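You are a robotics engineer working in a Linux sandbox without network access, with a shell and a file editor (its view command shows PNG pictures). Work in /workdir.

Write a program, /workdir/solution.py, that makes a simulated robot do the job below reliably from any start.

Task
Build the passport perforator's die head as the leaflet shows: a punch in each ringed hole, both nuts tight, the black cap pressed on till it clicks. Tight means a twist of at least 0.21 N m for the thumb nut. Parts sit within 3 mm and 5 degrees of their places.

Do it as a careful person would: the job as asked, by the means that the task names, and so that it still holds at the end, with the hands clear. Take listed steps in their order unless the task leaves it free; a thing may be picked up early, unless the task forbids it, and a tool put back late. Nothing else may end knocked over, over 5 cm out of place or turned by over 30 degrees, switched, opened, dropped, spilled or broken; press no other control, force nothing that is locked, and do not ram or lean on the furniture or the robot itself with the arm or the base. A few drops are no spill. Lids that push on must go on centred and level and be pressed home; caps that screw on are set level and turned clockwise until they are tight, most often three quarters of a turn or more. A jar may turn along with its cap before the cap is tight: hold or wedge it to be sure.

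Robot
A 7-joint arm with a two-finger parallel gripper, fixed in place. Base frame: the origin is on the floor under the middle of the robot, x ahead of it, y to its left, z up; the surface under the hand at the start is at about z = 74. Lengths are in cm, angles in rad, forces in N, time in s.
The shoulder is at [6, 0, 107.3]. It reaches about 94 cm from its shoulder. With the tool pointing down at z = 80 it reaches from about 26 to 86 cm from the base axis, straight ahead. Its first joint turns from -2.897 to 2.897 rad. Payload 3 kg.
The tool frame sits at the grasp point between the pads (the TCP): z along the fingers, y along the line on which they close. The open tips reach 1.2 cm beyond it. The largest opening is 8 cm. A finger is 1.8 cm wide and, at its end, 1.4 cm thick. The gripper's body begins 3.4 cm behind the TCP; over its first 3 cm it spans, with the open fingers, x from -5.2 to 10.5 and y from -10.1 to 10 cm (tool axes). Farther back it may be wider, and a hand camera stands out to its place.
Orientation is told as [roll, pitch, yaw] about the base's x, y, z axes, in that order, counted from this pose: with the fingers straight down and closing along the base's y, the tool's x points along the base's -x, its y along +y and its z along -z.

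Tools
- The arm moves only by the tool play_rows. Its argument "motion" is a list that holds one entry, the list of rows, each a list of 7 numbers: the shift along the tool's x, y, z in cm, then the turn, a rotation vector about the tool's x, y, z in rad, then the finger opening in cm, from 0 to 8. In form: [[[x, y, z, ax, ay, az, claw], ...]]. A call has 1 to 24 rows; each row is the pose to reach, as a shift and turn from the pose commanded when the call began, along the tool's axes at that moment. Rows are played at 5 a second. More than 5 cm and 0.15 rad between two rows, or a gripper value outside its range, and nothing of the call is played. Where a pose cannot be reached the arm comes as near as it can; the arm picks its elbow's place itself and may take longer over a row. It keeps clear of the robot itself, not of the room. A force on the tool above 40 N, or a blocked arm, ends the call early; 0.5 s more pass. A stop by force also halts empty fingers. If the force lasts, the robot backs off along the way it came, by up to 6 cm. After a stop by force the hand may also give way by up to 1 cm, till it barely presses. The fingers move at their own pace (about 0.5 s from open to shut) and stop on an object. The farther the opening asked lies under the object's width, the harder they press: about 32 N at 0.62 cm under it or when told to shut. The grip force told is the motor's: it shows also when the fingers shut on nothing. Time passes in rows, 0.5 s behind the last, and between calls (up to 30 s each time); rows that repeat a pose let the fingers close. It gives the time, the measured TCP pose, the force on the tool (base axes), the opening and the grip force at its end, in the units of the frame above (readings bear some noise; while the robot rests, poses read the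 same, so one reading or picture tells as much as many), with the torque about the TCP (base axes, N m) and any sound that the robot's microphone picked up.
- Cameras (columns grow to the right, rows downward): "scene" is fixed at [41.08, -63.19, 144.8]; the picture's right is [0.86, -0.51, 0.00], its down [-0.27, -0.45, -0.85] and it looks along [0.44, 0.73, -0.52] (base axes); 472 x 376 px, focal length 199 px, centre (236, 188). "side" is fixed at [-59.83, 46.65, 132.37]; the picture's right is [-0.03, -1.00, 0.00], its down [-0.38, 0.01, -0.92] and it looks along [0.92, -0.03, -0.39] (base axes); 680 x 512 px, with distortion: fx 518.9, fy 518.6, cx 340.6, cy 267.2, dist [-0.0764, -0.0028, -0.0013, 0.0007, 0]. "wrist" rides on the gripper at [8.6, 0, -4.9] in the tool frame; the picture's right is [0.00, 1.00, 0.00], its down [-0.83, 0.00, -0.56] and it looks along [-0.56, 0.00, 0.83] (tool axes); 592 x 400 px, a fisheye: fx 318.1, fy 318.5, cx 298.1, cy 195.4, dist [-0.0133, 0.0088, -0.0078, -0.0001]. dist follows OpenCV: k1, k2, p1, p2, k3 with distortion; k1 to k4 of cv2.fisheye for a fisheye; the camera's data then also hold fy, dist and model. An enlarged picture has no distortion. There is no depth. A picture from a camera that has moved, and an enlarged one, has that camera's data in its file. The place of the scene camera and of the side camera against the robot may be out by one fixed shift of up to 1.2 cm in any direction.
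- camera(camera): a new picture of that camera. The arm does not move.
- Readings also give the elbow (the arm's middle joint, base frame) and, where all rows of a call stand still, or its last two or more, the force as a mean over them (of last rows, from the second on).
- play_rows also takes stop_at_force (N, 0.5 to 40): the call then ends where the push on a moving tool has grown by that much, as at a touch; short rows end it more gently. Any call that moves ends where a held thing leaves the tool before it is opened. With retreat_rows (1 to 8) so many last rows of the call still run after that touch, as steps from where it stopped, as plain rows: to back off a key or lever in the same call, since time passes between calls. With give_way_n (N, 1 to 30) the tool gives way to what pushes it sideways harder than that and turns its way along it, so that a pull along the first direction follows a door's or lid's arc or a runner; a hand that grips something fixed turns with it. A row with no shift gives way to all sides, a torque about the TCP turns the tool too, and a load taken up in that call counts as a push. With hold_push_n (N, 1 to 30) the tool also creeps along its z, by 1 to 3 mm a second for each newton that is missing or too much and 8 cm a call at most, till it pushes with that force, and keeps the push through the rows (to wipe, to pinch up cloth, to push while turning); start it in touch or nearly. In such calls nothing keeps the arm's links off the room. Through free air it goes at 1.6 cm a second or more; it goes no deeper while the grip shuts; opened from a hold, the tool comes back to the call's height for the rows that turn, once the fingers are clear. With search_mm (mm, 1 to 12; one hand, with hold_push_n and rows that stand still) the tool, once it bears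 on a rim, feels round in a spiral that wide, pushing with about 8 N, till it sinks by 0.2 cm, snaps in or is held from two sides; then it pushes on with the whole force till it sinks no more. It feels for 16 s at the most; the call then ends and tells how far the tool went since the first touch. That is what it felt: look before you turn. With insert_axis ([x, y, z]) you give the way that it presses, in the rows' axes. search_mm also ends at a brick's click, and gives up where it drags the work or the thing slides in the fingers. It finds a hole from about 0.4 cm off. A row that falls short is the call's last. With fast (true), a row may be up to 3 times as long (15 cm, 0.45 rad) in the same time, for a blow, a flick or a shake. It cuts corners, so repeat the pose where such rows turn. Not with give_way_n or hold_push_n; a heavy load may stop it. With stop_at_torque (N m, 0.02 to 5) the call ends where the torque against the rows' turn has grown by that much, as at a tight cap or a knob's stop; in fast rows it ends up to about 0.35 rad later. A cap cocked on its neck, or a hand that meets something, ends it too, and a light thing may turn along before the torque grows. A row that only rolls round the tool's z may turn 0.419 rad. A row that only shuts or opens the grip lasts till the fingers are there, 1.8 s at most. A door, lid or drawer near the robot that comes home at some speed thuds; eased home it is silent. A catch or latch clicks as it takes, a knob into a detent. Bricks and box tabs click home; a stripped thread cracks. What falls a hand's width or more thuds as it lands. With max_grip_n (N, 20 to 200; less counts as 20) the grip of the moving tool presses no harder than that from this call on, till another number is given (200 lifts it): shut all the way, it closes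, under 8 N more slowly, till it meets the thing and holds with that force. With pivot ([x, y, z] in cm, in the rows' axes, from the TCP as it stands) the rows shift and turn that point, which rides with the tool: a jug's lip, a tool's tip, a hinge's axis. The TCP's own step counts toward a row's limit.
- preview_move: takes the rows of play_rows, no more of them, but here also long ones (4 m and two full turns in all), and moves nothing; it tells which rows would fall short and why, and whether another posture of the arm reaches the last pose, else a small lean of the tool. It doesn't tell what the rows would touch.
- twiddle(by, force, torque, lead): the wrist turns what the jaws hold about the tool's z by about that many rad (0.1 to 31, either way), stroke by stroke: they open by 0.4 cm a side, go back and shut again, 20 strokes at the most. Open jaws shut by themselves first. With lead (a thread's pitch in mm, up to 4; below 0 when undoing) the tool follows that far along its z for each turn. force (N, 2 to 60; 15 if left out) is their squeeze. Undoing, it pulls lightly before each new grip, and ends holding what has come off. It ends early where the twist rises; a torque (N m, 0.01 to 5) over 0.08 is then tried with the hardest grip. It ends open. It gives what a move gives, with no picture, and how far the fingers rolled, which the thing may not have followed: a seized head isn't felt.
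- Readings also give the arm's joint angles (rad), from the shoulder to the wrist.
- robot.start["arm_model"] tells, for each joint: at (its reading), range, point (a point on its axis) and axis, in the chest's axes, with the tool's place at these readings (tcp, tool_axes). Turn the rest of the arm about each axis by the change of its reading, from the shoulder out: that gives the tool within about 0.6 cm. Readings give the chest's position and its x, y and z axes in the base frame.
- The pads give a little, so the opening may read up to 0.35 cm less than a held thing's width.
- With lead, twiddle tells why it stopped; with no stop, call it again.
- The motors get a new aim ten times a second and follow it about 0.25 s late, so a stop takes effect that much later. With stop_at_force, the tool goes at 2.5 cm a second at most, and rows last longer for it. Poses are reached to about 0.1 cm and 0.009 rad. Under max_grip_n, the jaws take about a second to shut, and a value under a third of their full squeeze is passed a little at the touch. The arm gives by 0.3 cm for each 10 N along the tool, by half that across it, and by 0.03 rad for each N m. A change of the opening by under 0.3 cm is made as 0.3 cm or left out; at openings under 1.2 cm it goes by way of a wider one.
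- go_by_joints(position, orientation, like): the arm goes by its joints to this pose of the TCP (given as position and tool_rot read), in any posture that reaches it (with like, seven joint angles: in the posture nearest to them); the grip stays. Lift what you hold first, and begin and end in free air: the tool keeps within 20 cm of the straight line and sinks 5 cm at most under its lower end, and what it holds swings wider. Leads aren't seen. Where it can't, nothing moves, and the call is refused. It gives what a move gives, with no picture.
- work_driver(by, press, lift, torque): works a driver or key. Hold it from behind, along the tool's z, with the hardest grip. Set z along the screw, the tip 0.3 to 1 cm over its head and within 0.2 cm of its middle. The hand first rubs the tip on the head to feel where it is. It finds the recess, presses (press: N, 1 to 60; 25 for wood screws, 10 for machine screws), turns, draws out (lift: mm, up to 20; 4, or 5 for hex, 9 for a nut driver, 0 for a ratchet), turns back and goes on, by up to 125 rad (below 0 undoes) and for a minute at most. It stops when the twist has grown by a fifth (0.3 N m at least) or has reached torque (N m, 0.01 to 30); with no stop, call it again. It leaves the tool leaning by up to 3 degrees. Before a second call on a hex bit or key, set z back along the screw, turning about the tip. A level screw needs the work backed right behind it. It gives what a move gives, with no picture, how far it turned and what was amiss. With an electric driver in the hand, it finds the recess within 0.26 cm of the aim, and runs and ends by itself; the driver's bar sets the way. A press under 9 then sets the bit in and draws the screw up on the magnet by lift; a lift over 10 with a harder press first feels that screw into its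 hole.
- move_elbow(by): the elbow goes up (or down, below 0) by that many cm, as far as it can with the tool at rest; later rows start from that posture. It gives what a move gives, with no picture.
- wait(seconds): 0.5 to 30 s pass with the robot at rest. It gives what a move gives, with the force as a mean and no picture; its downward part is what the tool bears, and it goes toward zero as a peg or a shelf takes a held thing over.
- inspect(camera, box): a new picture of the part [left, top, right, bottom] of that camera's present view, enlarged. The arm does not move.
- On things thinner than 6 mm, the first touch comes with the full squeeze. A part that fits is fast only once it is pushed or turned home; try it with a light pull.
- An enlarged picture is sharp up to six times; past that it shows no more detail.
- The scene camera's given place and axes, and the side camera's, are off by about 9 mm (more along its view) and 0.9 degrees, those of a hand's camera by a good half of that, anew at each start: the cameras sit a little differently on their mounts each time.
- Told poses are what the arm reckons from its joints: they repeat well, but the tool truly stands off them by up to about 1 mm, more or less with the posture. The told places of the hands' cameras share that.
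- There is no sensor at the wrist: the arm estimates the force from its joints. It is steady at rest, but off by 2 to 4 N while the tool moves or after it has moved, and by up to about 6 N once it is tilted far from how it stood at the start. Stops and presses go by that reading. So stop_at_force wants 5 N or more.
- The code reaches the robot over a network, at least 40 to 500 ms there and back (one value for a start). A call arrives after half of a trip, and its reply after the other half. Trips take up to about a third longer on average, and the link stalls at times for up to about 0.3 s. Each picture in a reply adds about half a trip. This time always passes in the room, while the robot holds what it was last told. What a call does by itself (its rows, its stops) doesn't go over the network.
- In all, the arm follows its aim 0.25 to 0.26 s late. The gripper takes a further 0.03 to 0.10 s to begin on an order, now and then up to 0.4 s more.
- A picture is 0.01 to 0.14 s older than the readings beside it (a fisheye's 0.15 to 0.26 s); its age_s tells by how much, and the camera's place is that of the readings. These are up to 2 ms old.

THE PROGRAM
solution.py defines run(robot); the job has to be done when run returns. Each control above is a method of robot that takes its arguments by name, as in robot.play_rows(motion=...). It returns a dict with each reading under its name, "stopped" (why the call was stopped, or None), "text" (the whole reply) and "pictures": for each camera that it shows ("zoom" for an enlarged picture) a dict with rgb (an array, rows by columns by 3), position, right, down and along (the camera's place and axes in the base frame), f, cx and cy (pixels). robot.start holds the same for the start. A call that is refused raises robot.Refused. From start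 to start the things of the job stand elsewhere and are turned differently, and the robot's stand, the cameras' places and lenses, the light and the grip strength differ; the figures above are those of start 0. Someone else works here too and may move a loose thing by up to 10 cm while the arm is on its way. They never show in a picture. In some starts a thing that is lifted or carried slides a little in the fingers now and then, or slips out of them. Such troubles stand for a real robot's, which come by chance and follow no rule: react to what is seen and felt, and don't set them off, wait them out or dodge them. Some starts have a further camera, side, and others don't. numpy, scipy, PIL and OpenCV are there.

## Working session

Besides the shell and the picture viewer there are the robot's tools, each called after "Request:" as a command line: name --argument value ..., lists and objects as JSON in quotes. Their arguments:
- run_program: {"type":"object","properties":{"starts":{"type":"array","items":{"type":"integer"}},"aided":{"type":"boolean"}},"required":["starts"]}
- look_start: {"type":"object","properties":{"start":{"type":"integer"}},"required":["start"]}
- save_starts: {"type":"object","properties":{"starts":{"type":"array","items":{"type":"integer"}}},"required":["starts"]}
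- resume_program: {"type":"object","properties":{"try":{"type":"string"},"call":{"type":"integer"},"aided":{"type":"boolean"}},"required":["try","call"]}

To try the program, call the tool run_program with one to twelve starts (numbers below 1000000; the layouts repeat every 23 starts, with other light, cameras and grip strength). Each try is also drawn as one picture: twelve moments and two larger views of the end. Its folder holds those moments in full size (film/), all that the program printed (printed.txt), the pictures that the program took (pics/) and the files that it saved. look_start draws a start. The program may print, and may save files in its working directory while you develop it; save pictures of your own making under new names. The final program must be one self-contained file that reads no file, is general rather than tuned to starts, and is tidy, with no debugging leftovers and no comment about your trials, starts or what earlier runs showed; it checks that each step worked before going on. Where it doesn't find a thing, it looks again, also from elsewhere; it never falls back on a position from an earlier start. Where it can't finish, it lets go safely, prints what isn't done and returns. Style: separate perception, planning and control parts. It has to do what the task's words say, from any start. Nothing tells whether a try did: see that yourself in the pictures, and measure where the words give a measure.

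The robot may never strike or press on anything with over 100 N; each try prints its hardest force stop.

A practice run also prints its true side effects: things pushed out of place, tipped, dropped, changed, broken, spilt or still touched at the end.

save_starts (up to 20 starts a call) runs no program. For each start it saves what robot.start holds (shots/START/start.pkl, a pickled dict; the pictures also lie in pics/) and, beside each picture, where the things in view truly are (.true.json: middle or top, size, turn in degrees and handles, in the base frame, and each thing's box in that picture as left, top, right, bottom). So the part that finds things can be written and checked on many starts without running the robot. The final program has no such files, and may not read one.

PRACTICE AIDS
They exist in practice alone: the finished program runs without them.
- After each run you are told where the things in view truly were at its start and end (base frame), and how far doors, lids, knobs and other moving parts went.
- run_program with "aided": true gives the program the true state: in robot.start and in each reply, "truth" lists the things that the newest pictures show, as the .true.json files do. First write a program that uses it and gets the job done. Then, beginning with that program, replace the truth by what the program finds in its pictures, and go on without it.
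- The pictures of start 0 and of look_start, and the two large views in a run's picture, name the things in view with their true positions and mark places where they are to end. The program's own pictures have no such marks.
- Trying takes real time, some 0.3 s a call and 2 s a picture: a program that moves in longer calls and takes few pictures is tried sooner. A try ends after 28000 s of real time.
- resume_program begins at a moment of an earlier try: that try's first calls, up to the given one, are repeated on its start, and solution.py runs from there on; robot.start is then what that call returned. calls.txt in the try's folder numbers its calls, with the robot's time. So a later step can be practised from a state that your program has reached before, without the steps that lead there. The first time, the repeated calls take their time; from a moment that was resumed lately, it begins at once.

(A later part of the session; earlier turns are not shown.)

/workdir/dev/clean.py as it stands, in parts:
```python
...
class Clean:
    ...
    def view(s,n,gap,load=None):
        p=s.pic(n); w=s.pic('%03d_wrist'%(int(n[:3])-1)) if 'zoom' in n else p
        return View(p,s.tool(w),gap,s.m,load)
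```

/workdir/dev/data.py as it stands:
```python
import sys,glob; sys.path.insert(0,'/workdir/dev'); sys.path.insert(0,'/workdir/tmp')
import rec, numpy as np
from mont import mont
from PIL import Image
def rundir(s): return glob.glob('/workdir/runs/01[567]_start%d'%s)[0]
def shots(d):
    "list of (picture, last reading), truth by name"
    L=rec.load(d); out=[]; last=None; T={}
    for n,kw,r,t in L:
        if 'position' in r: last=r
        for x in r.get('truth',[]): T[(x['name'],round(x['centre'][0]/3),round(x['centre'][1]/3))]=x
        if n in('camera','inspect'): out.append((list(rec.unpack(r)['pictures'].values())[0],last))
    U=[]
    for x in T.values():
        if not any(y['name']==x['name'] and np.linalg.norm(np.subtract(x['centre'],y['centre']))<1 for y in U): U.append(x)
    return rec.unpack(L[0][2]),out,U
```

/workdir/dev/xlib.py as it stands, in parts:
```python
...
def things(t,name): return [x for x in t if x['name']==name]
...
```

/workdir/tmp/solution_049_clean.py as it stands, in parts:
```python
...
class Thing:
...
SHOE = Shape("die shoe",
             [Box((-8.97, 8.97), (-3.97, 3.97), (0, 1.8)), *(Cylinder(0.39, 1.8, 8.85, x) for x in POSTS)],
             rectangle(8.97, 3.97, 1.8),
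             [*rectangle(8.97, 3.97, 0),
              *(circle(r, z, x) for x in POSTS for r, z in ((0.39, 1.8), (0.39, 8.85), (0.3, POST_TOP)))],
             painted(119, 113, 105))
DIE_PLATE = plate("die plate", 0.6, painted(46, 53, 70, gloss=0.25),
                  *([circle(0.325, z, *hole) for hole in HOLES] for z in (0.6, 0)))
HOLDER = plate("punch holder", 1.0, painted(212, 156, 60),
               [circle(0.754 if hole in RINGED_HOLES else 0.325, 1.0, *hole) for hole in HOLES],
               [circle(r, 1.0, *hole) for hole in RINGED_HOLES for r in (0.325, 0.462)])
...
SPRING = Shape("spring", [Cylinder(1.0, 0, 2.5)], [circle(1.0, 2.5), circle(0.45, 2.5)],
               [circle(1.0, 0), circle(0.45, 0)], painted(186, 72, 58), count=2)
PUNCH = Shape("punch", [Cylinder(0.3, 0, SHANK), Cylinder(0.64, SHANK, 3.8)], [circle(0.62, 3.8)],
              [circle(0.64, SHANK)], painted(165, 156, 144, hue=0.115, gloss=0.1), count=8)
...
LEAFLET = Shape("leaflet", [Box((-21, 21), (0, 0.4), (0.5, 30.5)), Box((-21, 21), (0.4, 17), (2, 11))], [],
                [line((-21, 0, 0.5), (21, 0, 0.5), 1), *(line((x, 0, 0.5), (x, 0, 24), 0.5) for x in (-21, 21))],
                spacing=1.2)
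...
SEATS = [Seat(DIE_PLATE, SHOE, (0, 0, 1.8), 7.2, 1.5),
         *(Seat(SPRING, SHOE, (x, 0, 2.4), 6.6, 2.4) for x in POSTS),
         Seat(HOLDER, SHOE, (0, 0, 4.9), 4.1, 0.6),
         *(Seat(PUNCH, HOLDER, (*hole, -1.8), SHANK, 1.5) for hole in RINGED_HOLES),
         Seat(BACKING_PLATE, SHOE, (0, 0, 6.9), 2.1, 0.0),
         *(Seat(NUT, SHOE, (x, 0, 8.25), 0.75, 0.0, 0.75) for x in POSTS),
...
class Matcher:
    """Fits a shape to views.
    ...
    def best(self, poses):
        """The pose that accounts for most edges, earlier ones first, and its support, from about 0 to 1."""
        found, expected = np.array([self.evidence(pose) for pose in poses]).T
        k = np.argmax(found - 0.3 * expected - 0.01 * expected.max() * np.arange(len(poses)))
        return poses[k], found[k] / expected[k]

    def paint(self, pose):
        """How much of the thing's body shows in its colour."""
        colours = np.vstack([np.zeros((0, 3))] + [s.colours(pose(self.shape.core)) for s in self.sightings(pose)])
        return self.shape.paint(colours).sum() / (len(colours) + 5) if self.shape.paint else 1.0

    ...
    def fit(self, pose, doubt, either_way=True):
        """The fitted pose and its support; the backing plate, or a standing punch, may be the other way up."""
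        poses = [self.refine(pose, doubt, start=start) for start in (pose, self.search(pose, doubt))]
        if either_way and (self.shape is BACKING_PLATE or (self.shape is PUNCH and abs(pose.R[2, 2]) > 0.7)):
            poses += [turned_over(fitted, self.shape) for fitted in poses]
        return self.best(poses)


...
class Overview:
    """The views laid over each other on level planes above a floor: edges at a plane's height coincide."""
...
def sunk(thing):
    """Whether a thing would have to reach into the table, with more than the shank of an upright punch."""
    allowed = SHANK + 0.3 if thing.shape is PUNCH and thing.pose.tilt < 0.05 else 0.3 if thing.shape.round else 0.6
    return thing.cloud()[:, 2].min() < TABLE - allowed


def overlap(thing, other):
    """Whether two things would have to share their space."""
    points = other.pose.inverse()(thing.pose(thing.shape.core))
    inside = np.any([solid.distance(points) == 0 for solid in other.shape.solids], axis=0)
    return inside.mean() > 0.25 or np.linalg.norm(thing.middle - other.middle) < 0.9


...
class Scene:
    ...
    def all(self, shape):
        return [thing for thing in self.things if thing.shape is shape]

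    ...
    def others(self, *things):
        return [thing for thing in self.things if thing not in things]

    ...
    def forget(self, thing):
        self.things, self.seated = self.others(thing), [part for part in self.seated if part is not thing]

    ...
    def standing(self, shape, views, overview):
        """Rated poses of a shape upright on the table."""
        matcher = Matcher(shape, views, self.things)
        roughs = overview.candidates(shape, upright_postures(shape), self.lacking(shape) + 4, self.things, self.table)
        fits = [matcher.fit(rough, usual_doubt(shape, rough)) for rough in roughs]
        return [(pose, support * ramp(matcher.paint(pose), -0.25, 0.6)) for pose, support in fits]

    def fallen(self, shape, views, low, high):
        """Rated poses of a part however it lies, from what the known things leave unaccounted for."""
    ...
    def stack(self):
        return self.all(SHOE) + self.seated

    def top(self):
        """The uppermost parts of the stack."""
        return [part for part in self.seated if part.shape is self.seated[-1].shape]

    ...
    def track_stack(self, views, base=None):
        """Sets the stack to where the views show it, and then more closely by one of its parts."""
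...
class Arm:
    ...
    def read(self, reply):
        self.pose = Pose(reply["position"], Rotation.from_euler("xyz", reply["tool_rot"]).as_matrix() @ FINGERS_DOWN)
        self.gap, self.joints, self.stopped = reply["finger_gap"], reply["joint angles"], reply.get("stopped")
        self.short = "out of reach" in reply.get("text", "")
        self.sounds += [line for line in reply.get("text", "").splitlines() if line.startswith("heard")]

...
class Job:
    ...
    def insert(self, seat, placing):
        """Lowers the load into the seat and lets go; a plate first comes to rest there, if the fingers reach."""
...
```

View /workdir/tmp/a.png

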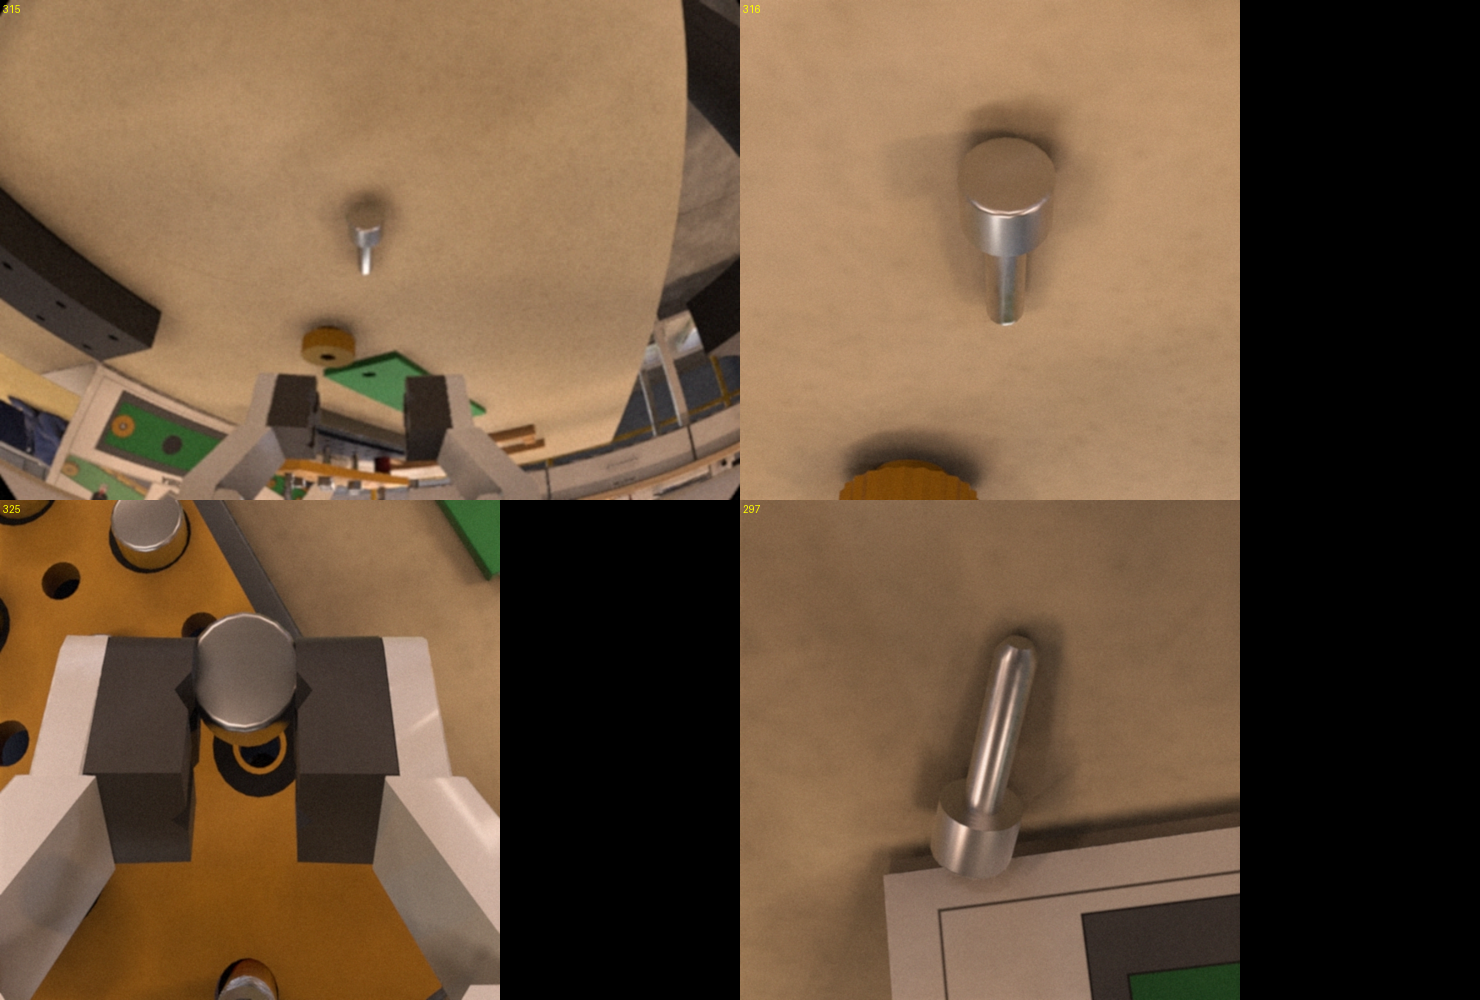

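```bash
cd /workdir; cat > tmp/c2.py <<'E'
import sys; sys.path.insert(0,'/workdir/dev')
from clean import *
def build():
    C=Clean('049_start112'); sc=C.scene
    shoe=sc.all(SHOE)[0]
    for sh in (DIE_PLATE,SPRING,HOLDER,PUNCH):
        for t in sc.all(sh): sc.forget(t)
    for seat in SEATS[:12]:
        base=next(t for t in sc.stack() if t.shape is seat.base); t=Thing(seat.shape,seat.pose(base)); sc.things.append(t); sc.seated.append(t)
    V=[C.view('%d_wrist'%n,8.0) for n in (342,344,346,348)]
    sc.track_stack(V)
    return C,sc,V
if __name__=='__main__':
    C,sc,V=build()
    for p in sc.top():
        M=Matcher(PUNCH,V,sc.others(p)); pose,s=M.fit(p.pose,(0.04,0.04,0.03,0,0,0)); print(np.round(p.pose.p,1),round(s,2),round(M.paint(pose),2),[round(Matcher(PUNCH,[v],sc.others(p)).fit(p.pose,(0.04,0.04,0.03,0,0,0))[1],2) for v in V+[C.view('339_wrist',3.0),C.view('358_wrist',1.6),C.view('387_wrist',5.6)]])
    bad=min(sc.top(),key=lambda p:np.linalg.norm(p.pose.p[:2]-[43.2,46])); sc.forget(bad)
    t0=time.time(); low,high=bad.pose.p[:2]-26,bad.pose.p[:2]+26
    R=sc.fallen(PUNCH,V,low,high)+sc.standing(PUNCH,V,Overview(V,low,high,sc.all(LEAFLET)))
    for pose,r in sorted(R,key=lambda x:-x[1])[:10]: 
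        t=Thing(PUNCH,pose); print(np.round(t.middle,2),round(pose.tilt,2),round(r,3),round(Matcher(PUNCH,V,sc.things).best([pose])[1],2),sunk(t),any(overlap(t,o) for o in sc.things))
    print(time.time()-t0)
E
export OMP_NUM_THREADS=1 OPENBLAS_NUM_THREADS=1; timeout 500 python tmp/c2.py
```

```text
[52.4 43.  77. ] 0.54 0.72 [np.float64(0.68), np.float64(0.51), np.float64(0.42), np.float64(0.38), np.float64(0.36), np.float64(0.42), np.float64(0.41)]
[50.3 40.1 77. ] 0.5 0.75 [np.float64(0.47), np.float64(0.42), np.float64(0.37), np.float64(0.37), np.float64(0.32), np.float64(0.48), np.float64(0.33)]
[49.7 42.8 77. ] 0.55 0.77 [np.float64(0.61), np.float64(0.48), np.float64(0.41), np.float64(0.36), np.float64(0.4), np.float64(0.45), np.float64(0.45)]
[49.  45.5 77. ] 0.57 0.77 [np.float64(0.73), np.float64(0.46), np.float64(0.42), np.float64(0.41), np.float64(0.31), np.float64(0.49), np.float64(0.4)]
[46.9 42.6 77. ] 0.49 0.76 [np.float64(0.53), np.float64(0.5), np.float64(0.51), np.float64(0.35), np.float64(0.53), np.float64(0.55), np.float64(0.45)]
[46.3 45.3 77. ] 0.57 0.74 [np.float64(0.6), np.float64(0.48), np.float64(0.43), np.float64(0.44), np.float64(0.32), np.float64(0.63), np.float64(0.46)]
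[45.7 48.  77. ] 0.49 0.73 [np.float64(0.53), np.float64(0.46), np.float64(0.4), np.float64(0.46), np.float64(0.0), np.float64(0.37), np.float64(0.31)]
[43.5 45.1 77. ] 0.23 0.59 [np.float64(0.24), np.float64(0.22), np.float64(0.24), np.float64(0.15), np.float64(0.33), np.float64(0.14), np.float64(0.07)]
[42.83 46.06 80.35] 1.45 0.515 0.34 False False
[42.82 46.05 80.35] 1.45 0.51 0.34 False False
[44.72 31.01 73.92] 0.07 0.505 0.73 True True
[42.87 46.09 80.35] 1.45 0.492 0.33 False False
[42.82 46.08 80.31] 1.47 0.421 0.34 False False
[42.85 46.08 80.24] 1.43 0.419 0.34 False False
[42.86 46.08 80.23] 1.43 0.415 0.34 False False
[43.59 45.22 78.92] 0.0 0.351 0.27 False False
[43.72 45.05 78.92] 0.0 0.344 0.34 False False
[43.52 44.96 78.91] 0.03 0.31 0.22 False False
8.399930238723755
```

```bash
cd /workdir; sed -n 1,150p src/55_plan.py; grep -n "CAMERA_SLANT\|CAMERA_PLACE\|CAMERA_AHEAD" src/*.py | cut -c1-150
```

```text
ROUND_GRIPS = {SPRING: [(1.9, 2.0), (0.6, 2.0)], PUNCH: [(3.3, 1.3)], NUT: [(1.05, 2.8)], CAP: [(1.05, 2.8)],
               BACKING_PLATE: [(1.33, 1.6)]}
FINGER_ROOM = 1.0
HOVER = 6.0
LEAST_DOWN = 0.3


@dataclass
class Grasp:
    """A hand pose at a part, and the part's width there; in a rough grasp the part may turn between the pads."""
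    tool: Pose
    width: float
    rough: bool = False

    def fits(self, gap):
        """Whether fingers that have shut to this gap hold the part."""
        return (0.25 if self.rough else self.width - 0.4) < gap < self.width + 0.3


@dataclass
class Load:
    """A part in the hand; the grip is its pose in the tool's frame, and misses count the failed goes at its seat."""
    thing: Thing
    grip: Pose
    width: float
    misses: int = 0

    @property
    def upside_down(self):
        """Whether it is the backing plate, held from its underside; it is then stood on end to fall face up."""
        return self.thing.shape is BACKING_PLATE and self.grip.R[2, 2] > 0.5

    def retreat(self, tool):
        """The shift by which the hand leaves it on the table: up, or back from under a plate that leans on it."""
        return -11 * tool.R[:, 2] if self.upside_down else HOVER * UP


@dataclass
class Placing:
    """A pose for the load, and how far over it the fingers have to let go."""
    goal: Pose
    drop: float


def cheapest(options, further_cost):
    """Of (cost, option) pairs, the best with the further cost added, and its whole cost."""
    best, least = None, np.inf
    for cost, option in sorted(options, key=lambda pair: pair[0]):
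        if cost >= least - 0.15:
            break
        cost += further_cost(option)
        if cost < least:
            best, least = option, cost
    return best, least


def slant_cost(axes, camera_dip=0.65):
    """A cost for a hand that doesn't point down, the more so with the camera low."""
    if axes[2, 2] > -LEAST_DOWN or axes[2, 0] < -camera_dip:
        return np.inf
    return np.arccos(min(1, -axes[2, 2])) * 2.2 + 1.2 * max(0, -axes[2, 0]) + 2 * abs(axes[2, 1])


def round_grasps(thing, fineness=1):
    """Grasps across a round part, with their costs; a plate is taken by its shank only at need."""
    first = np.arctan2(thing.pose.R[2, 1], thing.pose.R[2, 0])
    standing = abs(thing.pose.R[2, 2]) > 0.9
    rolls = (0, -0.15, 0.15) if standing and thing.shape in (SPRING, NUT, CAP) else (0,)
    yaws, pitches = (np.linspace(0, 2 * np.pi, count * fineness, endpoint=False) for count in (24, 48))
    for yaw, pitch, roll in itertools.product(first + yaws, pitches, rolls):
        axes = hand_axes(yaw, pitch, roll)
        world = thing.pose.R @ axes
        if slant_cost(world) == np.inf or abs(world[2, 1]) > 0.45:
            continue
        asides = (0, 0.45 * np.sign(world[2, 0])) if abs(world[2, 0]) > 0.2 else (0,)
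        for (height, width), depth, aside in itertools.product(ROUND_GRIPS[thing.shape], (0.4, 0.6, 0.8, 1.05), asides):
            cost = slant_cost(world) + 8 * abs(roll) + depth + 2 * abs(aside) + 4 * (thing.shape in PLATES)
            yield cost, Grasp(thing.pose @ Pose(height * UP - axes @ (-aside, 0, depth), axes), width)


def rough_grasps(thing):
    """Grasps from any side, to take a small part out from between others, with their costs."""
    cloud, axis = thing.cloud(), thing.pose.R[:, 2]
    first, least_share = np.arctan2(axis[1], axis[0]), 0.8 if thing.shape is PUNCH else 0.96
    for skew, pitch in itertools.product(np.arange(48) * np.pi / 24, np.arange(-0.6, 0.61, 0.1)):
        axes, ahead = hand_axes(first + skew, pitch), hand_axes(first + skew)[:, 0]
        lowest = cloud[:, 2].min() + 1.2 * np.cos(pitch) + 0.9 * abs(np.sin(pitch))
        cost = 9 + slant_cost(axes) + 1.5 * abs(np.sin(2 * skew)) * np.hypot(*axis[:2])
        for aside, lift in itertools.product(np.arange(-1.6, 1.61, 0.4), (0.08, 0.3, 0.6)):
            tool = Pose((*(thing.middle + aside * ahead - 0.7 * axes[:, 2])[:2], lowest + lift), axes)
            x, y, z = tool.inverse()(cloud).T
            between, pinched = y[abs(x) < 1.0], y[(abs(x) < 0.75) & (z < 1.0)]
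            if len(pinched) > 0.08 * len(y) and np.ptp(pinched) > least_share * np.ptp(between):
                centred = tool.shifted(axes[:, 1] * (between.min() + between.max()) / 2)
                yield cost - 3 * len(pinched) / len(y), Grasp(centred, np.ptp(between), rough=True)


def imbalance(along, pitch=0.0):
    """A cost for holding a plate off its middle, where its weight may turn it, the more so in the pads' corners."""
    lever = abs(along) * (1 + 3 * abs(pitch))
    return 0.12 * lever ** 2 + 1.5 * max(0, lever - 1.5)


def flat_grasps(thing):
    """Grasps across a plate's width, with their costs; the hand may be more upright than the plate."""
    thickness = thing.shape.solids[0].high[2]
    lying = thing.pose if thing.pose.R[2, 2] > 0 else turned_over(thing.pose, thing.shape)
    slant = np.arcsin(lying.R[2, 1])
    rolls = np.linspace(0, -slant, int(abs(slant) / 0.045) + 1)
    for end, pitch, roll in itertools.product((0, np.pi), np.arange(-0.75, 0.76, 0.15), rolls):
        axes = turn((roll, 0, 0)) @ hand_axes(end, pitch)
        tips = 1.2 * np.cos(pitch) + 0.9 * abs(np.sin(pitch)) - PLATE_WIDTH / 2 * abs(np.sin(roll))
        for along, bite in itertools.product(np.arange(-6.5, 6.6, 0.5), {thickness - 0.13, 0.47, 0.36, 0.27}):
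            cost = 1.5 * abs(pitch) + 4 * abs(roll) + imbalance(along, pitch) + 0.6 / bite
            yield cost, Grasp(lying @ Pose((along, 0, thickness - bite + tips), axes), PLATE_WIDTH)


def face_grasps(thing):
    """Grasps by the faces of a plate that stands on a long edge, with their costs."""
    thickness, upper = thing.shape.solids[0].high[2], np.sign(thing.pose.R[2, 1])
    for end, pitch, roll in itertools.product((0, np.pi), (-0.3, 0, 0.3), np.arange(-0.45, 0.46, 0.15)):
        axes = turn((roll - upper * np.pi / 2, 0, 0)) @ hand_axes(end, pitch)
        for along, depth in itertools.product(range(-6, 7), (-0.3, 0.2, 0.7)):
            cost = slant_cost(thing.pose.R @ axes) + 4 * abs(roll) + imbalance(along) + 3 - depth
            place = (along, upper * (PLATE_WIDTH / 2 - depth), thickness / 2)
            yield cost, Grasp(thing.pose @ Pose(place, axes), thickness)


def grasps(thing, cramped=False):
    """All grasps of a part, with their costs; for a cramped place there are more, and rough ones too."""
    across = partial(round_grasps, fineness=3 if cramped else 1)
    if thing.shape.round:
        families = [across, rough_grasps] if cramped else [across]
    elif thing.shape is BACKING_PLATE and thing.pose.tilt < 2:
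        families = [across, flat_grasps, face_grasps]
    else:
        families = [flat_grasps, face_grasps]
    return [(cost, grasp) for family in families for cost, grasp in family(thing) if grasp.tool.R[2, 2] < -LEAST_DOWN]


def release_tilts(shape):
    """How a part may be tipped about its x and y when it is let go on the table, and its tilt at rest then."""
    if shape in PLATES:
        return [(0, 0, 0), (0.25, 0, 0), (0, 0.45, 0), (0, 0.9, 0), (1.15, 0, 0), (0, 1.2, 0), (0, 1.35, 0)]
    if shape is PUNCH:
        lying = RESTING_TILTS[PUNCH][0]
        return [(0, 0, 0), (lying, 0, lying), (lying + 0.8, 0, lying)]
    return [(rest + extra, 0, rest) for rest in [0, *RESTING_TILTS[shape]] for extra in (0, 0.22)]


src/20_parts.py:289:CAMERA_PLACE = np.array([8.6, 0, -4.9])
src/20_parts.py:290:CAMERA_AHEAD = np.array([-0.5625, 0, 0.8268])
src/20_parts.py:291:CAMERA_SLANT = 0.597
src/55_plan.py:408:            axes = hand_axes(self.kinematics.bearing(centre) - spin, CAMERA_SLANT - lean)
src/55_plan.py:409:            pose = Pose(centre - axes @ (CAMERA_PLACE + distance * CAMERA_AHEAD), axes)
```

```bash
cd /workdir; sed -n 172,330p src/55_plan.py
```

```text
def hand_height(tool, gap, load=None):
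    """How far the hand, with its load if given, is over the table."""
    x, y, z = abs(tool.R[2])
    lowest = min((BODY_CORNERS @ tool.R[2]).min(), -0.9 * x - (gap / 2 + 1.45) * y - 1.2 * z)
    if load:
        lowest = min(lowest, (load.grip(load.thing.shape.cloud) @ tool.R[2]).min())
    return tool.p[2] + lowest - TABLE


class Planner:
    """Finds hand poses and paths that the arm reaches and that keep clear of the given things."""

    EASY_REACH = 80.0
    SHUT_FINGER = finger_boxes(0)[1::2]
    LEAFLET_FACE = np.unique(Box((-21.6, 21.6), (-0.1, -0.1), (0.2, 31.0)).surface(0.7), axis=0)

    def __init__(self, kinematics, things, start):
        self.kinematics, self.things, self.start = kinematics, things, start
        clouds = [thing.pose(self.LEAFLET_FACE) if thing.shape is LEAFLET else thing.cloud() for thing in things]
        self.points = np.ascontiguousarray(np.vstack(clouds).T)
        self.tree = cKDTree(self.points.T)

    def clearance(self, tool, gap, enough):
        """The least room between the hand and any thing, as far as it is less than enough."""
        x, y, z = local = tool.R.T @ (self.points - tool.p[:, None])
        np.abs(y, out=y)
        by_body = (z < enough - 3.1) & (y < enough + 10.7) & (x > -5.8 - enough) & (x < enough + 11.8)
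        by_fingers = (z < enough + 1.2) & (y < enough + gap / 2 + 2.8) & (abs(x) < enough + 1.1)
        return min(box_gaps(BODY_BOXES, local[:, by_body]).min(initial=enough),
                   box_gaps(self.SHUT_FINGER, local[:, by_fingers] - [[0], [gap / 2], [0]]).min(initial=enough))

    def load_clearance(self, tool, load, enough):
        local = (tool @ load.grip).inverse()(self.points.T)
        near = local[abs(local).max(1) < load.thing.shape.radius + load.thing.shape.height + enough]
        return min(solid.distance(near).min(initial=enough) for solid in load.thing.shape.solids)

    def room(self, tool, gap, load, enough=2.2):
        """The least room round the hand and its load, if it has one."""
        return min(self.clearance(tool, gap, enough), self.load_clearance(tool, load, enough) if load else enough)

    def strain(self, tool):
        """A cost for the arm's posture; infinite where it doesn't reach or the forearm comes near anything."""
        joints = self.kinematics.solve(tool)
        if joints is None:
            return np.inf
        forearm = np.linspace(*self.kinematics.forward(joints)[1][[3, 5]], 6)
        if forearm[:, 2].min() < TABLE + 9 or self.tree.query(forearm, distance_upper_bound=7.8)[0].min() < np.inf:
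            return np.inf
        stretch = ramp(joints[3], 0.95, self.kinematics.ELBOW_BEND)
        return 0.8 * stretch + 0.5 * ramp(abs(joints[2]), 0.2, 0.9) + 0.5 * ramp(abs(joints[4]), 0.5, 2.0)

    def travel(self, tool):
        return 0.06 * abs(self.kinematics.spin(tool) - self.kinematics.spin(self.start))

    def descent_cost(self, tool, gap, rise):
        """A cost for coming straight down to a pose; infinite where that can't be done."""
        height = hand_height(tool, gap)
        if height < 0.04 or (room := self.clearance(tool, gap, 0.8)) < 0.06:
            return np.inf
        room = min(room, *(self.clearance(tool.raised(lift), gap, 0.8) for lift in (1.2, rise / 2, rise)))
        if room < 0.06 or (strain := self.strain(tool)) == np.inf:
            return np.inf
        return 0.25 / room - 0.25 / 0.8 + 2 * ramp(height, 0.11, 0.04) + strain + self.strain(tool.raised(rise)) / 2

    def grasp(self, thing, use_cost, tried=(), cramped=False):
        """The best grasp, or None, and its cost.

        use_cost rates a load for what follows; hand poses that were tried count against like ones.
        """
        uses, least_gap = {}, 0.12 if thing.shape.round else 0.25

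        def repeats(tool):
            return sum(tool.distance(pose) + 3 * tool.angle(pose) < 1.5 for pose in tried)

        def further_cost(grasp):
            grip = grasp.tool.inverse() @ thing.pose
            gap = grasp.width + FINGER_ROOM
            kind = tuple(np.round([*grip.p, *grip.R[:, 2], 0 if thing.shape.round else grip.R[0, 0]], 2))
            if uses.get(kind) == np.inf or (cost := self.descent_cost(grasp.tool, gap, HOVER)) == np.inf:
                return np.inf
            if kind not in uses:
                passed = np.vstack([grip(thing.shape.cloud) - lift * grasp.tool.R[2] for lift in (0, 0.7, 1.4)])
                fits = box_gaps(finger_boxes(gap)[:2] + BODY_BOXES, passed.T).min() > least_gap
                uses[kind] = use_cost(Load(thing, grip, grasp.width)) if fits else np.inf
            return cost + uses[kind]

        options = [(cost + self.travel(g.tool) + repeats(g.tool), g) for cost, g in grasps(thing, cramped)]
        return cheapest(options, further_cost)

    def placing(self, load, goals, entry, most_drop):
        """The best way to bring the load straight down to one of the goals, or None, and its cost."""
        back, gap = load.grip.inverse(), load.width + FINGER_ROOM

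        def further_cost(placing):
            return self.descent_cost((placing.goal @ back).raised(placing.drop), gap, entry - placing.drop + 2.5)

        slant = partial(slant_cost, camera_dip=1.0) if load.upside_down else slant_cost
        costs = [(slant(goal.R @ back.R) + self.travel(goal @ back), goal) for goal in goals]
        drops = np.arange(0, most_drop + 0.01, 0.15)
        options = [(cost + 0.5 * drop, Placing(goal, drop)) for cost, goal in costs for drop in drops]
        return cheapest(options, further_cost)

    def stowings(self, load, spots):
        """Ways to set the load down on the spots, the most upright first: each its tilt, placing and resting pose."""
        shape = load.thing.shape
        for tilt, lean, rest in release_tilts(shape):
            yaws = np.arange(0, 2 * np.pi, np.pi / 4 if shape.round else np.pi) if tilt + lean else [0]
            for spot, yaw in itertools.product(spots, yaws):
                fall = shape.bounds.high[0] * (1 - np.cos(lean)) + 3.0 * load.upside_down
                tipped = spot @ resting(shape, tilt, yaw, lean).shifted(fall * turn(yaw * UP)[:, 0])
                placing, _ = self.placing(load, alike(tipped, shape, 24), 3.5, 0.6)
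                tool = placing and placing.goal @ load.grip.inverse()
                if placing and self.descent_cost(tool.shifted(load.retreat(tool)), load.width, 0) < np.inf:
                    yield tilt + lean, placing, spot @ resting(shape, rest, yaw)

    def slides(self, plate, table):
        """Shifts after which a plate lies flat and can be grasped, with their costs; they may push loose parts."""
        flat = Thing(plate.shape, Pose.level(*plate.middle[:2], TABLE, plate.pose.yaw))
        handiest = [grasp.tool for _, grasp in sorted(flat_grasps(flat), key=lambda option: option[0])[:80:2]]
        gap = PLATE_WIDTH + 2 * FINGER_ROOM
        loose = {thing for thing in self.things
                 if thing.shape.round or (thing.shape in PLATES and thing.pose.p[2] < TABLE + 1.6)}
        for heading in flat.pose.yaw + np.arange(16) * np.pi / 8:
            met = set()
            for length in np.arange(1.0, 14.1):
                shift = length * turn(heading * UP)[:, 0]
                met |= {thing for thing in self.things if thing.reached(plate.pose(plate.shape.core) + shift, 0.15)}
                if met - loose or table.inset(flat.cloud() + shift) < 0:
                    break
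                standing = [thing for thing in self.things if thing not in met]
                if any(thing.reached(flat.cloud() + shift, -0.2) for thing in standing):
                    continue
                after = Planner(self.kinematics, standing, self.start)
                if any(after.descent_cost(tool.shifted(shift), gap, HOVER) < np.inf for tool in handiest):
                    yield 0.2 * length + 2 * len(met), shift
                    break

    def dragging(self, plate, table):
        """The best way to drag a plate free with the shut fingers on it, or None: their pose and the shift."""
        cloud = plate.cloud()
        top = cloud[np.linalg.norm((cloud - plate.middle)[:, :2], axis=1) < 1.3][:, 2].max()
        touches = [Pose((*plate.middle[:2], top), hand_axes(plate.pose.yaw + yaw, pitch)) @ Pose(-1.3 * UP)
                   for yaw in np.arange(8) * np.pi / 4 for pitch in (0, -0.25, 0.25, -0.5, 0.5)]
        options = [(cost + slant_cost(tool.R), (tool, shift))
                   for cost, shift in self.slides(plate, table) for tool in touches]
        return cheapest(options, lambda way: self.drag_cost(*way, top - TABLE - plate.shape.height))[0]

    def hauling(self, plate):
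        """The best way to drag a plate nearer by its rim when its middle is too far off, or None; as for dragging."""
        def excess(point):
            return max(0, self.kinematics.polar(Pose(point))[0] - self.EASY_REACH)

        bearing, thickness = self.kinematics.bearing(plate.middle), plate.shape.solids[0].high[2]
        outward, across, _ = turn(bearing * UP).T
        rim = plate.pose(joined(rectangle(PLATE_LENGTH / 2 - 0.8, PLATE_WIDTH / 2 - 0.8, thickness))[0][::3])
        touches = sorted(((excess(spot) + 0.4 * abs((spot - plate.middle) @ across) + 2 * abs(spin),
                           touching(spot, hand_axes(bearing + np.pi, pitch) @ turn(spin * UP)))
```

```bash
cd /workdir; cut -c1-260 dev/wrap.py
```

```text
# ---------------- dev wrapper (not part of the final program) ----------------
import sys as _sys, time as _time, traceback as _tb, pickle as _pk, json as _js, os as _os
_sys.path.insert(0,'/workdir/dev')
import rec as _rec
np.set_printoptions(precision=2,suppress=True,linewidth=250)
cv2.setNumThreads(1)
_C=_js.load(open('/workdir/dev/cfg.json')); _C={**_C,**_C.get(_os.getcwd().split('start')[-1],{})}; _rng=np.random.default_rng(abs(hash(_os.getcwd()))%2**31)
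_T=open('trace.txt','w'); _S={'r':None,'t':0,'depth':0,'fits':open('fits.pkl','wb'),'states':open('states.pkl','wb'),'drop':None,'prints':0,'drops':0}
_N={'stack':'die shoe','punch':'die punch','spring':'urethane spring','cap':'strike cap','plate rest':'die plate rest'}
_SH={s.name:s for s in (SHOE,BLOCK,REST,LEAFLET,*PLATES,SPRING,NUT,CAP,PUNCH)}
def _f(x):
    if isinstance(x,Pose): return '%s/%s'%(x.p,np.array(hand_angles(x.R)) if x.R[2,2]<-.3 else turn_vector(x.R))
    if isinstance(x,Thing): return '%s@%s'%(x.shape.name,x.pose.p)+('T%.2f'%x.pose.tilt if x.pose.tilt>.05 else '')
    if isinstance(x,Seat): return '%s%s'%(x.shape.name,np.array(x.place))
    if isinstance(x,Placing): return 'drop %.2f %s'%(x.drop,_f(x.goal))
    if isinstance(x,Grasp): return 'w%.1f %s'%(x.width,_f(x.tool))
    if isinstance(x,float): return '%.2f'%x
    if isinstance(x,list): return '%dv'%len(x) if x and isinstance(x[0],View) else ''
    if callable(x): return '.'
    return str(x)[:60]
def _log(*a): print('%4d %6.1f'%(_S['r'].n,_S['r'].time),' '*_S['depth'],*a,file=_T,flush=True)
def _wrap(cls,name,pre=True,post=None):
    f=getattr(cls,name)
    def g(self,*a,**k):
        if pre: _log('>',name,*map(_f,a))
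        _S['depth']+=1
        try: r=f(self,*a,**k)
        except Mishap as e:
            if not getattr(e,'seen',0): e.seen=1; _log('MISHAP',*e.args)
            raise
        finally: _S['depth']-=1
        if post: post(self,r,*a,**k)
        return r
    setattr(cls,name,g)
def _truth(shape,pose):
    mid=pose(UP*(4.5 if shape.height>8 else shape.height/2))
    c=[mid-x['centre'] for x in (_S['r'].truth or []) if x['name']==_N.get(shape.name,shape.name)]
    return min(c,key=np.linalg.norm) if c else ''
_fit=Matcher.fit
def _fit2(self,pose,doubt,**k):
    p,r=_fit(self,pose,doubt,**k); f=_sys._getframe(1); caller=f.f_code.co_name
    if caller=='<listcomp>': caller=f.f_back.f_code.co_name
    if caller in('locate','still_there','track_stack','track_load'):
        _log({'still_there':'chk','track_load':'load'}.get(caller,'fit'),self.shape.name,'%.2f'%r,'d',p.p-pose.p,turn_vector(p.R@pose.R.T),'err',_truth(self.shape,p))
        _pk.dump(dict(n=_S['r'].n,caller=caller,shape=self.shape.name,views=[v.n for v in self.views],prior=(pose.p,pose.R),pose=(p.p,p.R),doubt=doubt,axes=self.axes,rating=r,others=[(t.shape.name,t.pose.p,t.pose.R) for t in self.others],mount=(self.views[0].m
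    return p,r
Matcher.fit=_fit2
_vi=View.__init__
def _vi2(self,*a): _vi(self,*a); self.n=_S['r'].n
View.__init__=_vi2
def _tt(t): return (t.shape.name,t.pose.p,t.pose.R)
def _dump(kind,**k):
    j=_S['job']; sc=j.scene; m=j.eye.mount; L=j.arm.load
    _pk.dump(dict(k,kind=kind,n=_S['r'].n,things=[_tt(t) for t in sc.things],seated=[sc.things.index(t) for t in sc.seated],table=sc.table and dict(vars(sc.table)),mount=(m.pose.p,m.pose.R,m.balance),
        load=L and (_tt(L.thing),L.grip.p,L.grip.R,L.width),claw=j.arm.claw,aim=(j.arm.aim.p,j.arm.aim.R),middle=j.hand.middle_bearing,step=_S.get('step',0)),_S['states']); _S['states'].flush()
_rv=Scene.revise
def _rv2(self,views,centre,radius):
    _dump('revise',views=[v.n for v in views],centre=centre,radius=radius); old=list(self.things); _rv(self,views,centre,radius)
    _log('revised: gone',*[_f(t) for t in old if t not in self.things],'| new',*['%s err %s'%(_f(t),_truth(t.shape,t.pose)) for t in self.things if t not in old],'| missing',[s.name for s in self.missing()])
    for s in self.parts_missing(): _log('   truth',[(x['centre'],x['tilt']) for x in (_S['r'].truth or []) if x['name']==_N.get(s.name,s.name) and not any(np.linalg.norm(t.middle-x['centre'])<.6 for t in self.all(s))])
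Scene.revise=_rv2
def _scene(self,r,*a,**k): _log('scene',len(self.things),'missing',[s.name for s in self.missing()],*[_f(t) for t in self.things])
def _arm_drop(s,r,thing,*a,**k):
    if r and _rng.random()<_C.get('drop',{}).get(thing.shape.name,0) and _S['drops']<_C.get('most',99) and _S.get('last')!=_S['step']: _S['drop']=_rng.uniform(*_C.get('range',(0,1.2)))
_play=Arm.play
def _play2(self,path,claw=None,**k):
    if _S['drop'] is not None and self.load and _sys._getframe(1).f_code.co_name=='go':
        u,_S['drop']=_S['drop'],None; _S['drops']+=1; _S['last']=_S['step']; n=min(len(path)-1,int(u*len(path))); a=max(0,n-12)
        if a: _play(self,path[:a])
        P=(path+[path[-1]]*4)[a:n+3]; steps=[self.aim.inverse()@p for p in P]
        self.read(self.robot.play_rows(motion=[[np.r_[s.p,turn_vector(s.R),0 if i<n-a else self.load.width+1.2].tolist() for i,s in enumerate(steps)]])); self.aim=self.pose
        _log('DROP',self.load.thing.shape.name,'u %.2f'%u,_f(path[n])); self.read(self.robot.play_rows(motion=[[[0]*7]])); raise Mishap('dropped on purpose')
    return _play(self,path,claw,**k)
Arm.play=_play2
for _n in('fill','run_down','tighten','press_cap','confirm','insert','strokes','make_room'): _wrap(Job,_n)
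_wrap(Scene,'check_top',pre=False,post=lambda s,r,*a:r or _log('EMPTY SEAT'))
_wrap(Job,'sight',post=lambda s,r,*a:_log('=',_f(r),'grip',_f(s.arm.load.grip)))
_wrap(Job,'gauge',pre=False,post=lambda s,r,*a:_log('gauge %.2f'%r))
_wrap(Job,'fetch',pre=False); _wrap(Handler,'pick',post=_arm_drop)
for _n in('take','drag_free','set_aside','recover','look_round','release','search_table','follow_hint'): _wrap(Handler,_n)
_wrap(Handler,'go',pre=False,post=lambda s,r,*a:_log('went',_f(s.arm.pose),'e',s.arm.pose.p-a[0].p,'q',np.array(s.arm.joints)[[2,3,4,6]]))
_wrap(Scene,'survey',pre=False,post=_scene); _wrap(Scene,'find_stack')
_wrap(Arm,'feel',pre=False,post=lambda s,r,*a:_log('feel e',s.pose.p-a[0].p,(s.stopped or '')[:50]))
_wrap(Arm,'line_up',pre=False,post=lambda s,r,*a:_log('lined',s.pose.p-a[0].p,turn_vector(s.pose.R@a[0].R.T)*10))
_wrap(Arm,'swing',pre=False,post=lambda s,r,*a:_log('swung') if _S['r'].n>45 else 0)
_wrap(Scene,'move_stack',pre=False,post=lambda s,r,*a:_log('stack',a[0].shape.name,a[1].p,'%.3f'%a[1].yaw,'err',_truth(a[0].shape,a[1])))
_wrap(Arm,'wipe',post=lambda s,r,*a:_log('wiped',_f(s.pose),s.stopped)); _wrap(Arm,'wiggle'); _wrap(Arm,'set_fingers',pre=False,post=lambda s,r,*a:_log('fingers',a[0],s.gap))
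_wrap(Arm,'twiddle',pre=False,post=lambda s,r,*a,**k:_log('twiddle',s.stopped))
if _C.get('spun'):
    _tg=touching
    def touching(spot,axes): return _tg(spot+(abs(axes[2,1])<_C['spun'])*99*UP,axes)
_rc=Handler.recover
def _rc2(self,place): _dump('recover',place=place); _S['drop']=None; return _rc(self,place)
Handler.recover=_rc2
_ps=Job.persist
def _steal(j):
    sc=j.scene; things,seated=list(sc.things),list(sc.seated); p=sc.top(); p=p[_rng.integers(len(p))]; keep=p.pose
    try:
        if j.hand.pick(p,lambda L:0):
            to=j.base(HOLDER).pose((_rng.uniform(-4,4),_rng.uniform(-1,1),0))-keep.p; _S['drop']=None
            j.arm.move(j.arm.aim.shifted((to[0],to[1],-1.6))); j.arm.load=None; j.arm.set_fingers(3.0); j.arm.move(j.arm.aim.raised(5)); _log('DROP stolen punch')
    except Mishap: j.arm.load=None; j.arm.set_fingers(3.0); j.arm.move(j.arm.aim.raised(5)); _log('DROP stolen punch slipped')
    p.pose=keep; sc.things,sc.seated,sc.held=things,seated,[]
def _plant(j,mode):
    global release_tilts
    h,A,sc=j.hand,j.arm,j.scene; keep=release_tilts; shape={'nut':NUT,'cap':CAP}.get(mode,PUNCH)
    try:
        if mode.startswith('far'):
            shape=PLATES[int(mode[3])]; p=sc.loose(shape)[0]; K=h.kinematics; P=h.planner(p); tk=cKDTree(P.points[:2].T); spots=[]
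            for b in h.middle_bearing+np.arange(-1.2,1.2,.03):
                at=lambda r:Pose.level(*K.from_polar(r,b,0,0).p[:2],TABLE,b+np.pi/2+float(mode[4:] or 0))
                o=np.vstack([at(r)(shape.bounds.grown(2).surface(1.5)) for r in (68,76,82,90)])
                if sc.table.inset(o)>0: spots.append((tk.query(o[:,:2])[0].min(),b,at(76)))
            room,b,spot=max(spots,key=lambda s:s[0]); _log('far spot',room,_f(spot)); h.free_spots=lambda *a:[spot]
            try:
                if not h.pick(p,h.stowing_cost(p)): return
                h.set_aside()
            finally: del h.free_spots
            out=turn(b*UP)[:,0]; t=Pose(spot.p-2.0*out+shape.solids[0].high[2]*UP,hand_axes(b+np.pi,.8))@Pose((.9,0,-1.2))
            h.go(t.raised(6),0); A.feel(t.raised(-1),.25); A.wipe(out*14.3,14); A.move(A.aim.raised(6)); _log('DROP far'); h.recover(spot.p+13*out); h.recover(spot.p)
        elif mode=='corridor':
            if not any(h.pick(p,lambda L:0) for p in sc.loose(PUNCH) if p.pose.tilt<.1): return
            Lf=sc.all(LEAFLET)[0]; F=Pose.level(*Lf.pose.p,Lf.pose.yaw); x=np.clip(F.inverse()(sc.stack()[0].pose.p)[0]+_rng.uniform(-12,12),-19,19); P=h.planner(); at=F((x,-_rng.uniform(2.5,4.5),0))
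            c=[Pose(at+z*UP,hand_axes(F.yaw+y,p)) for z in np.arange(4,14.) for p in(0,.2,-.2) for y in np.arange(4)*np.pi/2]
            t=next(t for t in c if P.descent_cost(t,2.5,6)<3 and P.room(t,2.5,A.load)>.4); h.go(t.raised(6)); A.descend(t); A.play([A.aim],2.6); A.load=None; sc.held=[]; A.move(t.raised(6)); _log('DROP corridor',F.inverse()(t.p)); h.recover(at)
        else:
            for tilt in RESTING_TILTS[shape]:
                p=max(sc.loose(shape),key=lambda t:t.pose.tilt); release_tilts=lambda s:[(tilt,0,tilt)]
                if h.pick(p,h.stowing_cost(p)): h.set_aside(); h.look_round(p.middle,10)
            _log('DROP planted',mode,[_f(p) for p in sc.loose(shape) if p.pose.tilt>1])
    except Mishap as m: release_tilts=keep; h.recover(m.place)
    release_tilts=keep
def _flip(j,shape):
    "really turns an upright plate over by telling the planner that it lies turned over"
    h,A,sc=j.hand,j.arm,j.scene
    for k in range(4):
        try:
            p=sc.loose(shape)[0]; h.look_round(p.middle,10); p=sc.loose(shape)[0]
            if p.pose.tilt>2: return
            keep=p.pose; p.pose=turned_over(keep,shape); h.check_place=lambda t:None; h.track_load=lambda v:True
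            try:
                ok=h.pick(p,h.stowing_cost(p))
                if ok: h.set_aside()
            finally: del h.check_place,h.track_load
            if ok: _log('DROP flipped',shape.name); return
            p.pose=keep
            if h.pick(p,h.stowing_cost(p)): h.set_aside()
        except Mishap as m: h.recover(m.place)
def _flips(j,shape,count):
    h,sc=j.hand,j.scene; seat=next(s for s in SEATS if s.shape is shape)
    for k in range(count):
        _flip(j,shape)
        if k==count-1: return
        def right():
            while sc.loose(shape)[0].pose.tilt>2:
                p=sc.loose(shape)[0]
                if h.pick(p,h.stowing_cost(p),True): h.set_aside(); _log('DROP righted',[_f(t) for t in sc.loose(shape)])
                else: h.drag_free(p)
        _ps(j,right)
def _cycles(j,count):
    import re
    A=j.arm; res={}; keep=ROUND_GRIPS[BACKING_PLATE]; rel=j.hand.release; seat=SEATS[12]; mode=[None]
    def release(rise):
        if mode[0] and A.load.thing.shape is BACKING_PLATE and A.aim.p[2]>TABLE+7:
            if mode[0]=='rest': A.play([A.aim.raised(z) for z in (-.08,-.16,-.16)])
            w=A.load.width; A.play([A.aim],w+1); s=A.stopped; res.setdefault(mode[0]+('' if (w>3)==(mode[0]=='flat') else '?'),[]).append(int(re.search(r'at (\d+) N',s)[1]) if s else 0); _log('RELEASED',mode[0],s)
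        rel(rise)
    j.hand.release=release
    for k in range(count):
        kind=('flat','shank','rest')[k%3]; mode[0]=None; ROUND_GRIPS[BACKING_PLATE]=keep; P=j.base(BACKING_PLATE)
        try:
            if j.hand.pick(P,j.hand.stowing_cost(P)): j.hand.set_aside()
        except Mishap as m: j.hand.recover(m.place)
        if kind=='flat': ROUND_GRIPS.pop(BACKING_PLATE)
        mode[0]=kind
        try: _ps(j,partial(j.fill,seat))
        except Mishap: break
    for k,v in res.items(): print(k,v)
def _ps2(self,step):
    if _C.get('flips') and _S.get('step',0)==1:
        for k,n in _C['flips']: _flips(self,PLATES[k],n)
    if _C.get('cycles') and _S.get('step',0)==14: _cycles(self,_C['cycles']); raise Mishap('dev stop')
    if _S.get('step',0)>=_C.get('stop',99): raise Mishap('dev stop')
    if _S.get('step',0) in _C.get('steal',()): _steal(self)
    if str(_S.get('step',0)) in _C.get('plant',{}): _plant(self,_C['plant'][str(_S.get('step',0))])
    _dump('step')
    try: _ps(self,step)
    except Mishap: raise
    except Exception: print(_tb.format_exc()[-900:]); raise
    _S['step']=_S.get('step',0)+1
Job.persist=_ps2
def _restore(j,st):
    sc=j.scene; T=lambda n,p,R:Thing(_SH[n],Pose(p,R)); sc.things=[T(*t) for t in st['things']]; sc.seated=[sc.things[i] for i in st['seated']]
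    sc.table=TableTop.__new__(TableTop); vars(sc.table).update(st['table']); m=j.eye.mount; m.pose=Pose(*st['mount'][:2]); m.balance=st['mount'][2]
    j.arm.claw=st['claw']; j.arm.aim=Pose(*st['aim']); j.hand.middle_bearing=st['middle']; _S['step']=st['step']; rest=j.steps()[st['step']:]; j.steps=lambda:rest
    if st['load']: t,p,R,w=st['load']; j.arm.load=Load(T(*t),Pose(p,R),w); sc.held=[j.arm.load.thing]
    if st['kind']=='recover': j.hand.recover(st['place'])
def run(robot):
    _S['r']=r=_rec.Rec(robot); t=_time.time(); c=_time.process_time()
    try:
        st=None
        if _C.get('resume'):
            d='/workdir/runs/'+_C['resume']; st=[s for s in _rec.load(d,'states.pkl') if s['n']==_C['call'] and s['kind']!='revise'][0]
            r.start={**_pk.load(open(d+'/log.pkl','rb'))[2],**{k:v for k,v in r.start.items() if k!='arm_model'}}
        _S['job']=j=Job(r)
        if st: _restore(j,st)
        j.run()
    except Exception: print(_tb.format_exc()[-900:])
    print('calls %d sim %.0f real %.0f cpu %.0f drops %d'%(r.n,r.time,_time.time()-t,_time.process_time()-c,_S['drops']),'MB',__import__('resource').getrusage(0).ru_maxrss//1024)
```

```bash
cd /workdir; cat > tmp/c3.py <<'E'
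import glob,re,numpy as np,pickle,sys
sys.path.insert(0,'/workdir/dev')
from lib import *
rows=[]
for d in sorted(glob.glob('/workdir/runs/0[34]*_start*')):
    try: L=open(d+'/trace.txt').read().splitlines()
    except FileNotFoundError: continue
    if int(d.split('/')[-1][:3])<36: continue
    cur=None; load=None
    for i,l in enumerate(L):
        if 'load punch' in l: load=l
        if '> insert punch' in l:
            g=next((x for x in L[i-1::-1][:3] if 'grip' in x),None)
            cur=dict(run=d.split('/')[-1],n=l.split()[0],load=load,grip=g,wig=0,rating=None,bad='')
            for x in L[i+1:i+40]:
                if '> wiggle' in x: cur['wig']+=1
                if 'fit punch' in x and cur['rating'] is None: cur['rating']=float(x.split('fit punch')[1].split()[0])
                if 'MISHAP' in x: cur['bad']=x.split('MISHAP')[1][:40]; break
                if '> fill' in x or '> pick' in x or '> look' in x: break
            rows.append(cur)
print(len(rows))
r=np.array([c['rating'] for c in rows if c['rating'] is not None]); print('confirm ratings pct',np.percentile(r,[0,.5,1,2,5,10,50,90]))
print([(c['run'],c['n'],c['rating'],c['bad'][:22]) for c in rows if c['rating'] is not None and c['rating']<0.42])
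pickle.dump(rows,open('/workdir/tmp/rows.pkl','wb'))
print(rows[5]['grip'],rows[5]['load'])
E
export OMP_NUM_THREADS=1 OPENBLAS_NUM_THREADS=1; timeout 500 python tmp/c3.py | cut -c1-2500
```

```text
Traceback (most recent call last):
  File "/workdir/tmp/c3.py", line 17, in <module>
    if 'fit punch' in x and cur['rating'] is None: cur['rating']=float(x.split('fit punch')[1].split()[0])
                                                                 ~~~~~^^^^^^^^^^^^^^^^^^^^^^^^^^^^^^^^^^^^
ValueError: could not convert string to float: 'holder'
```

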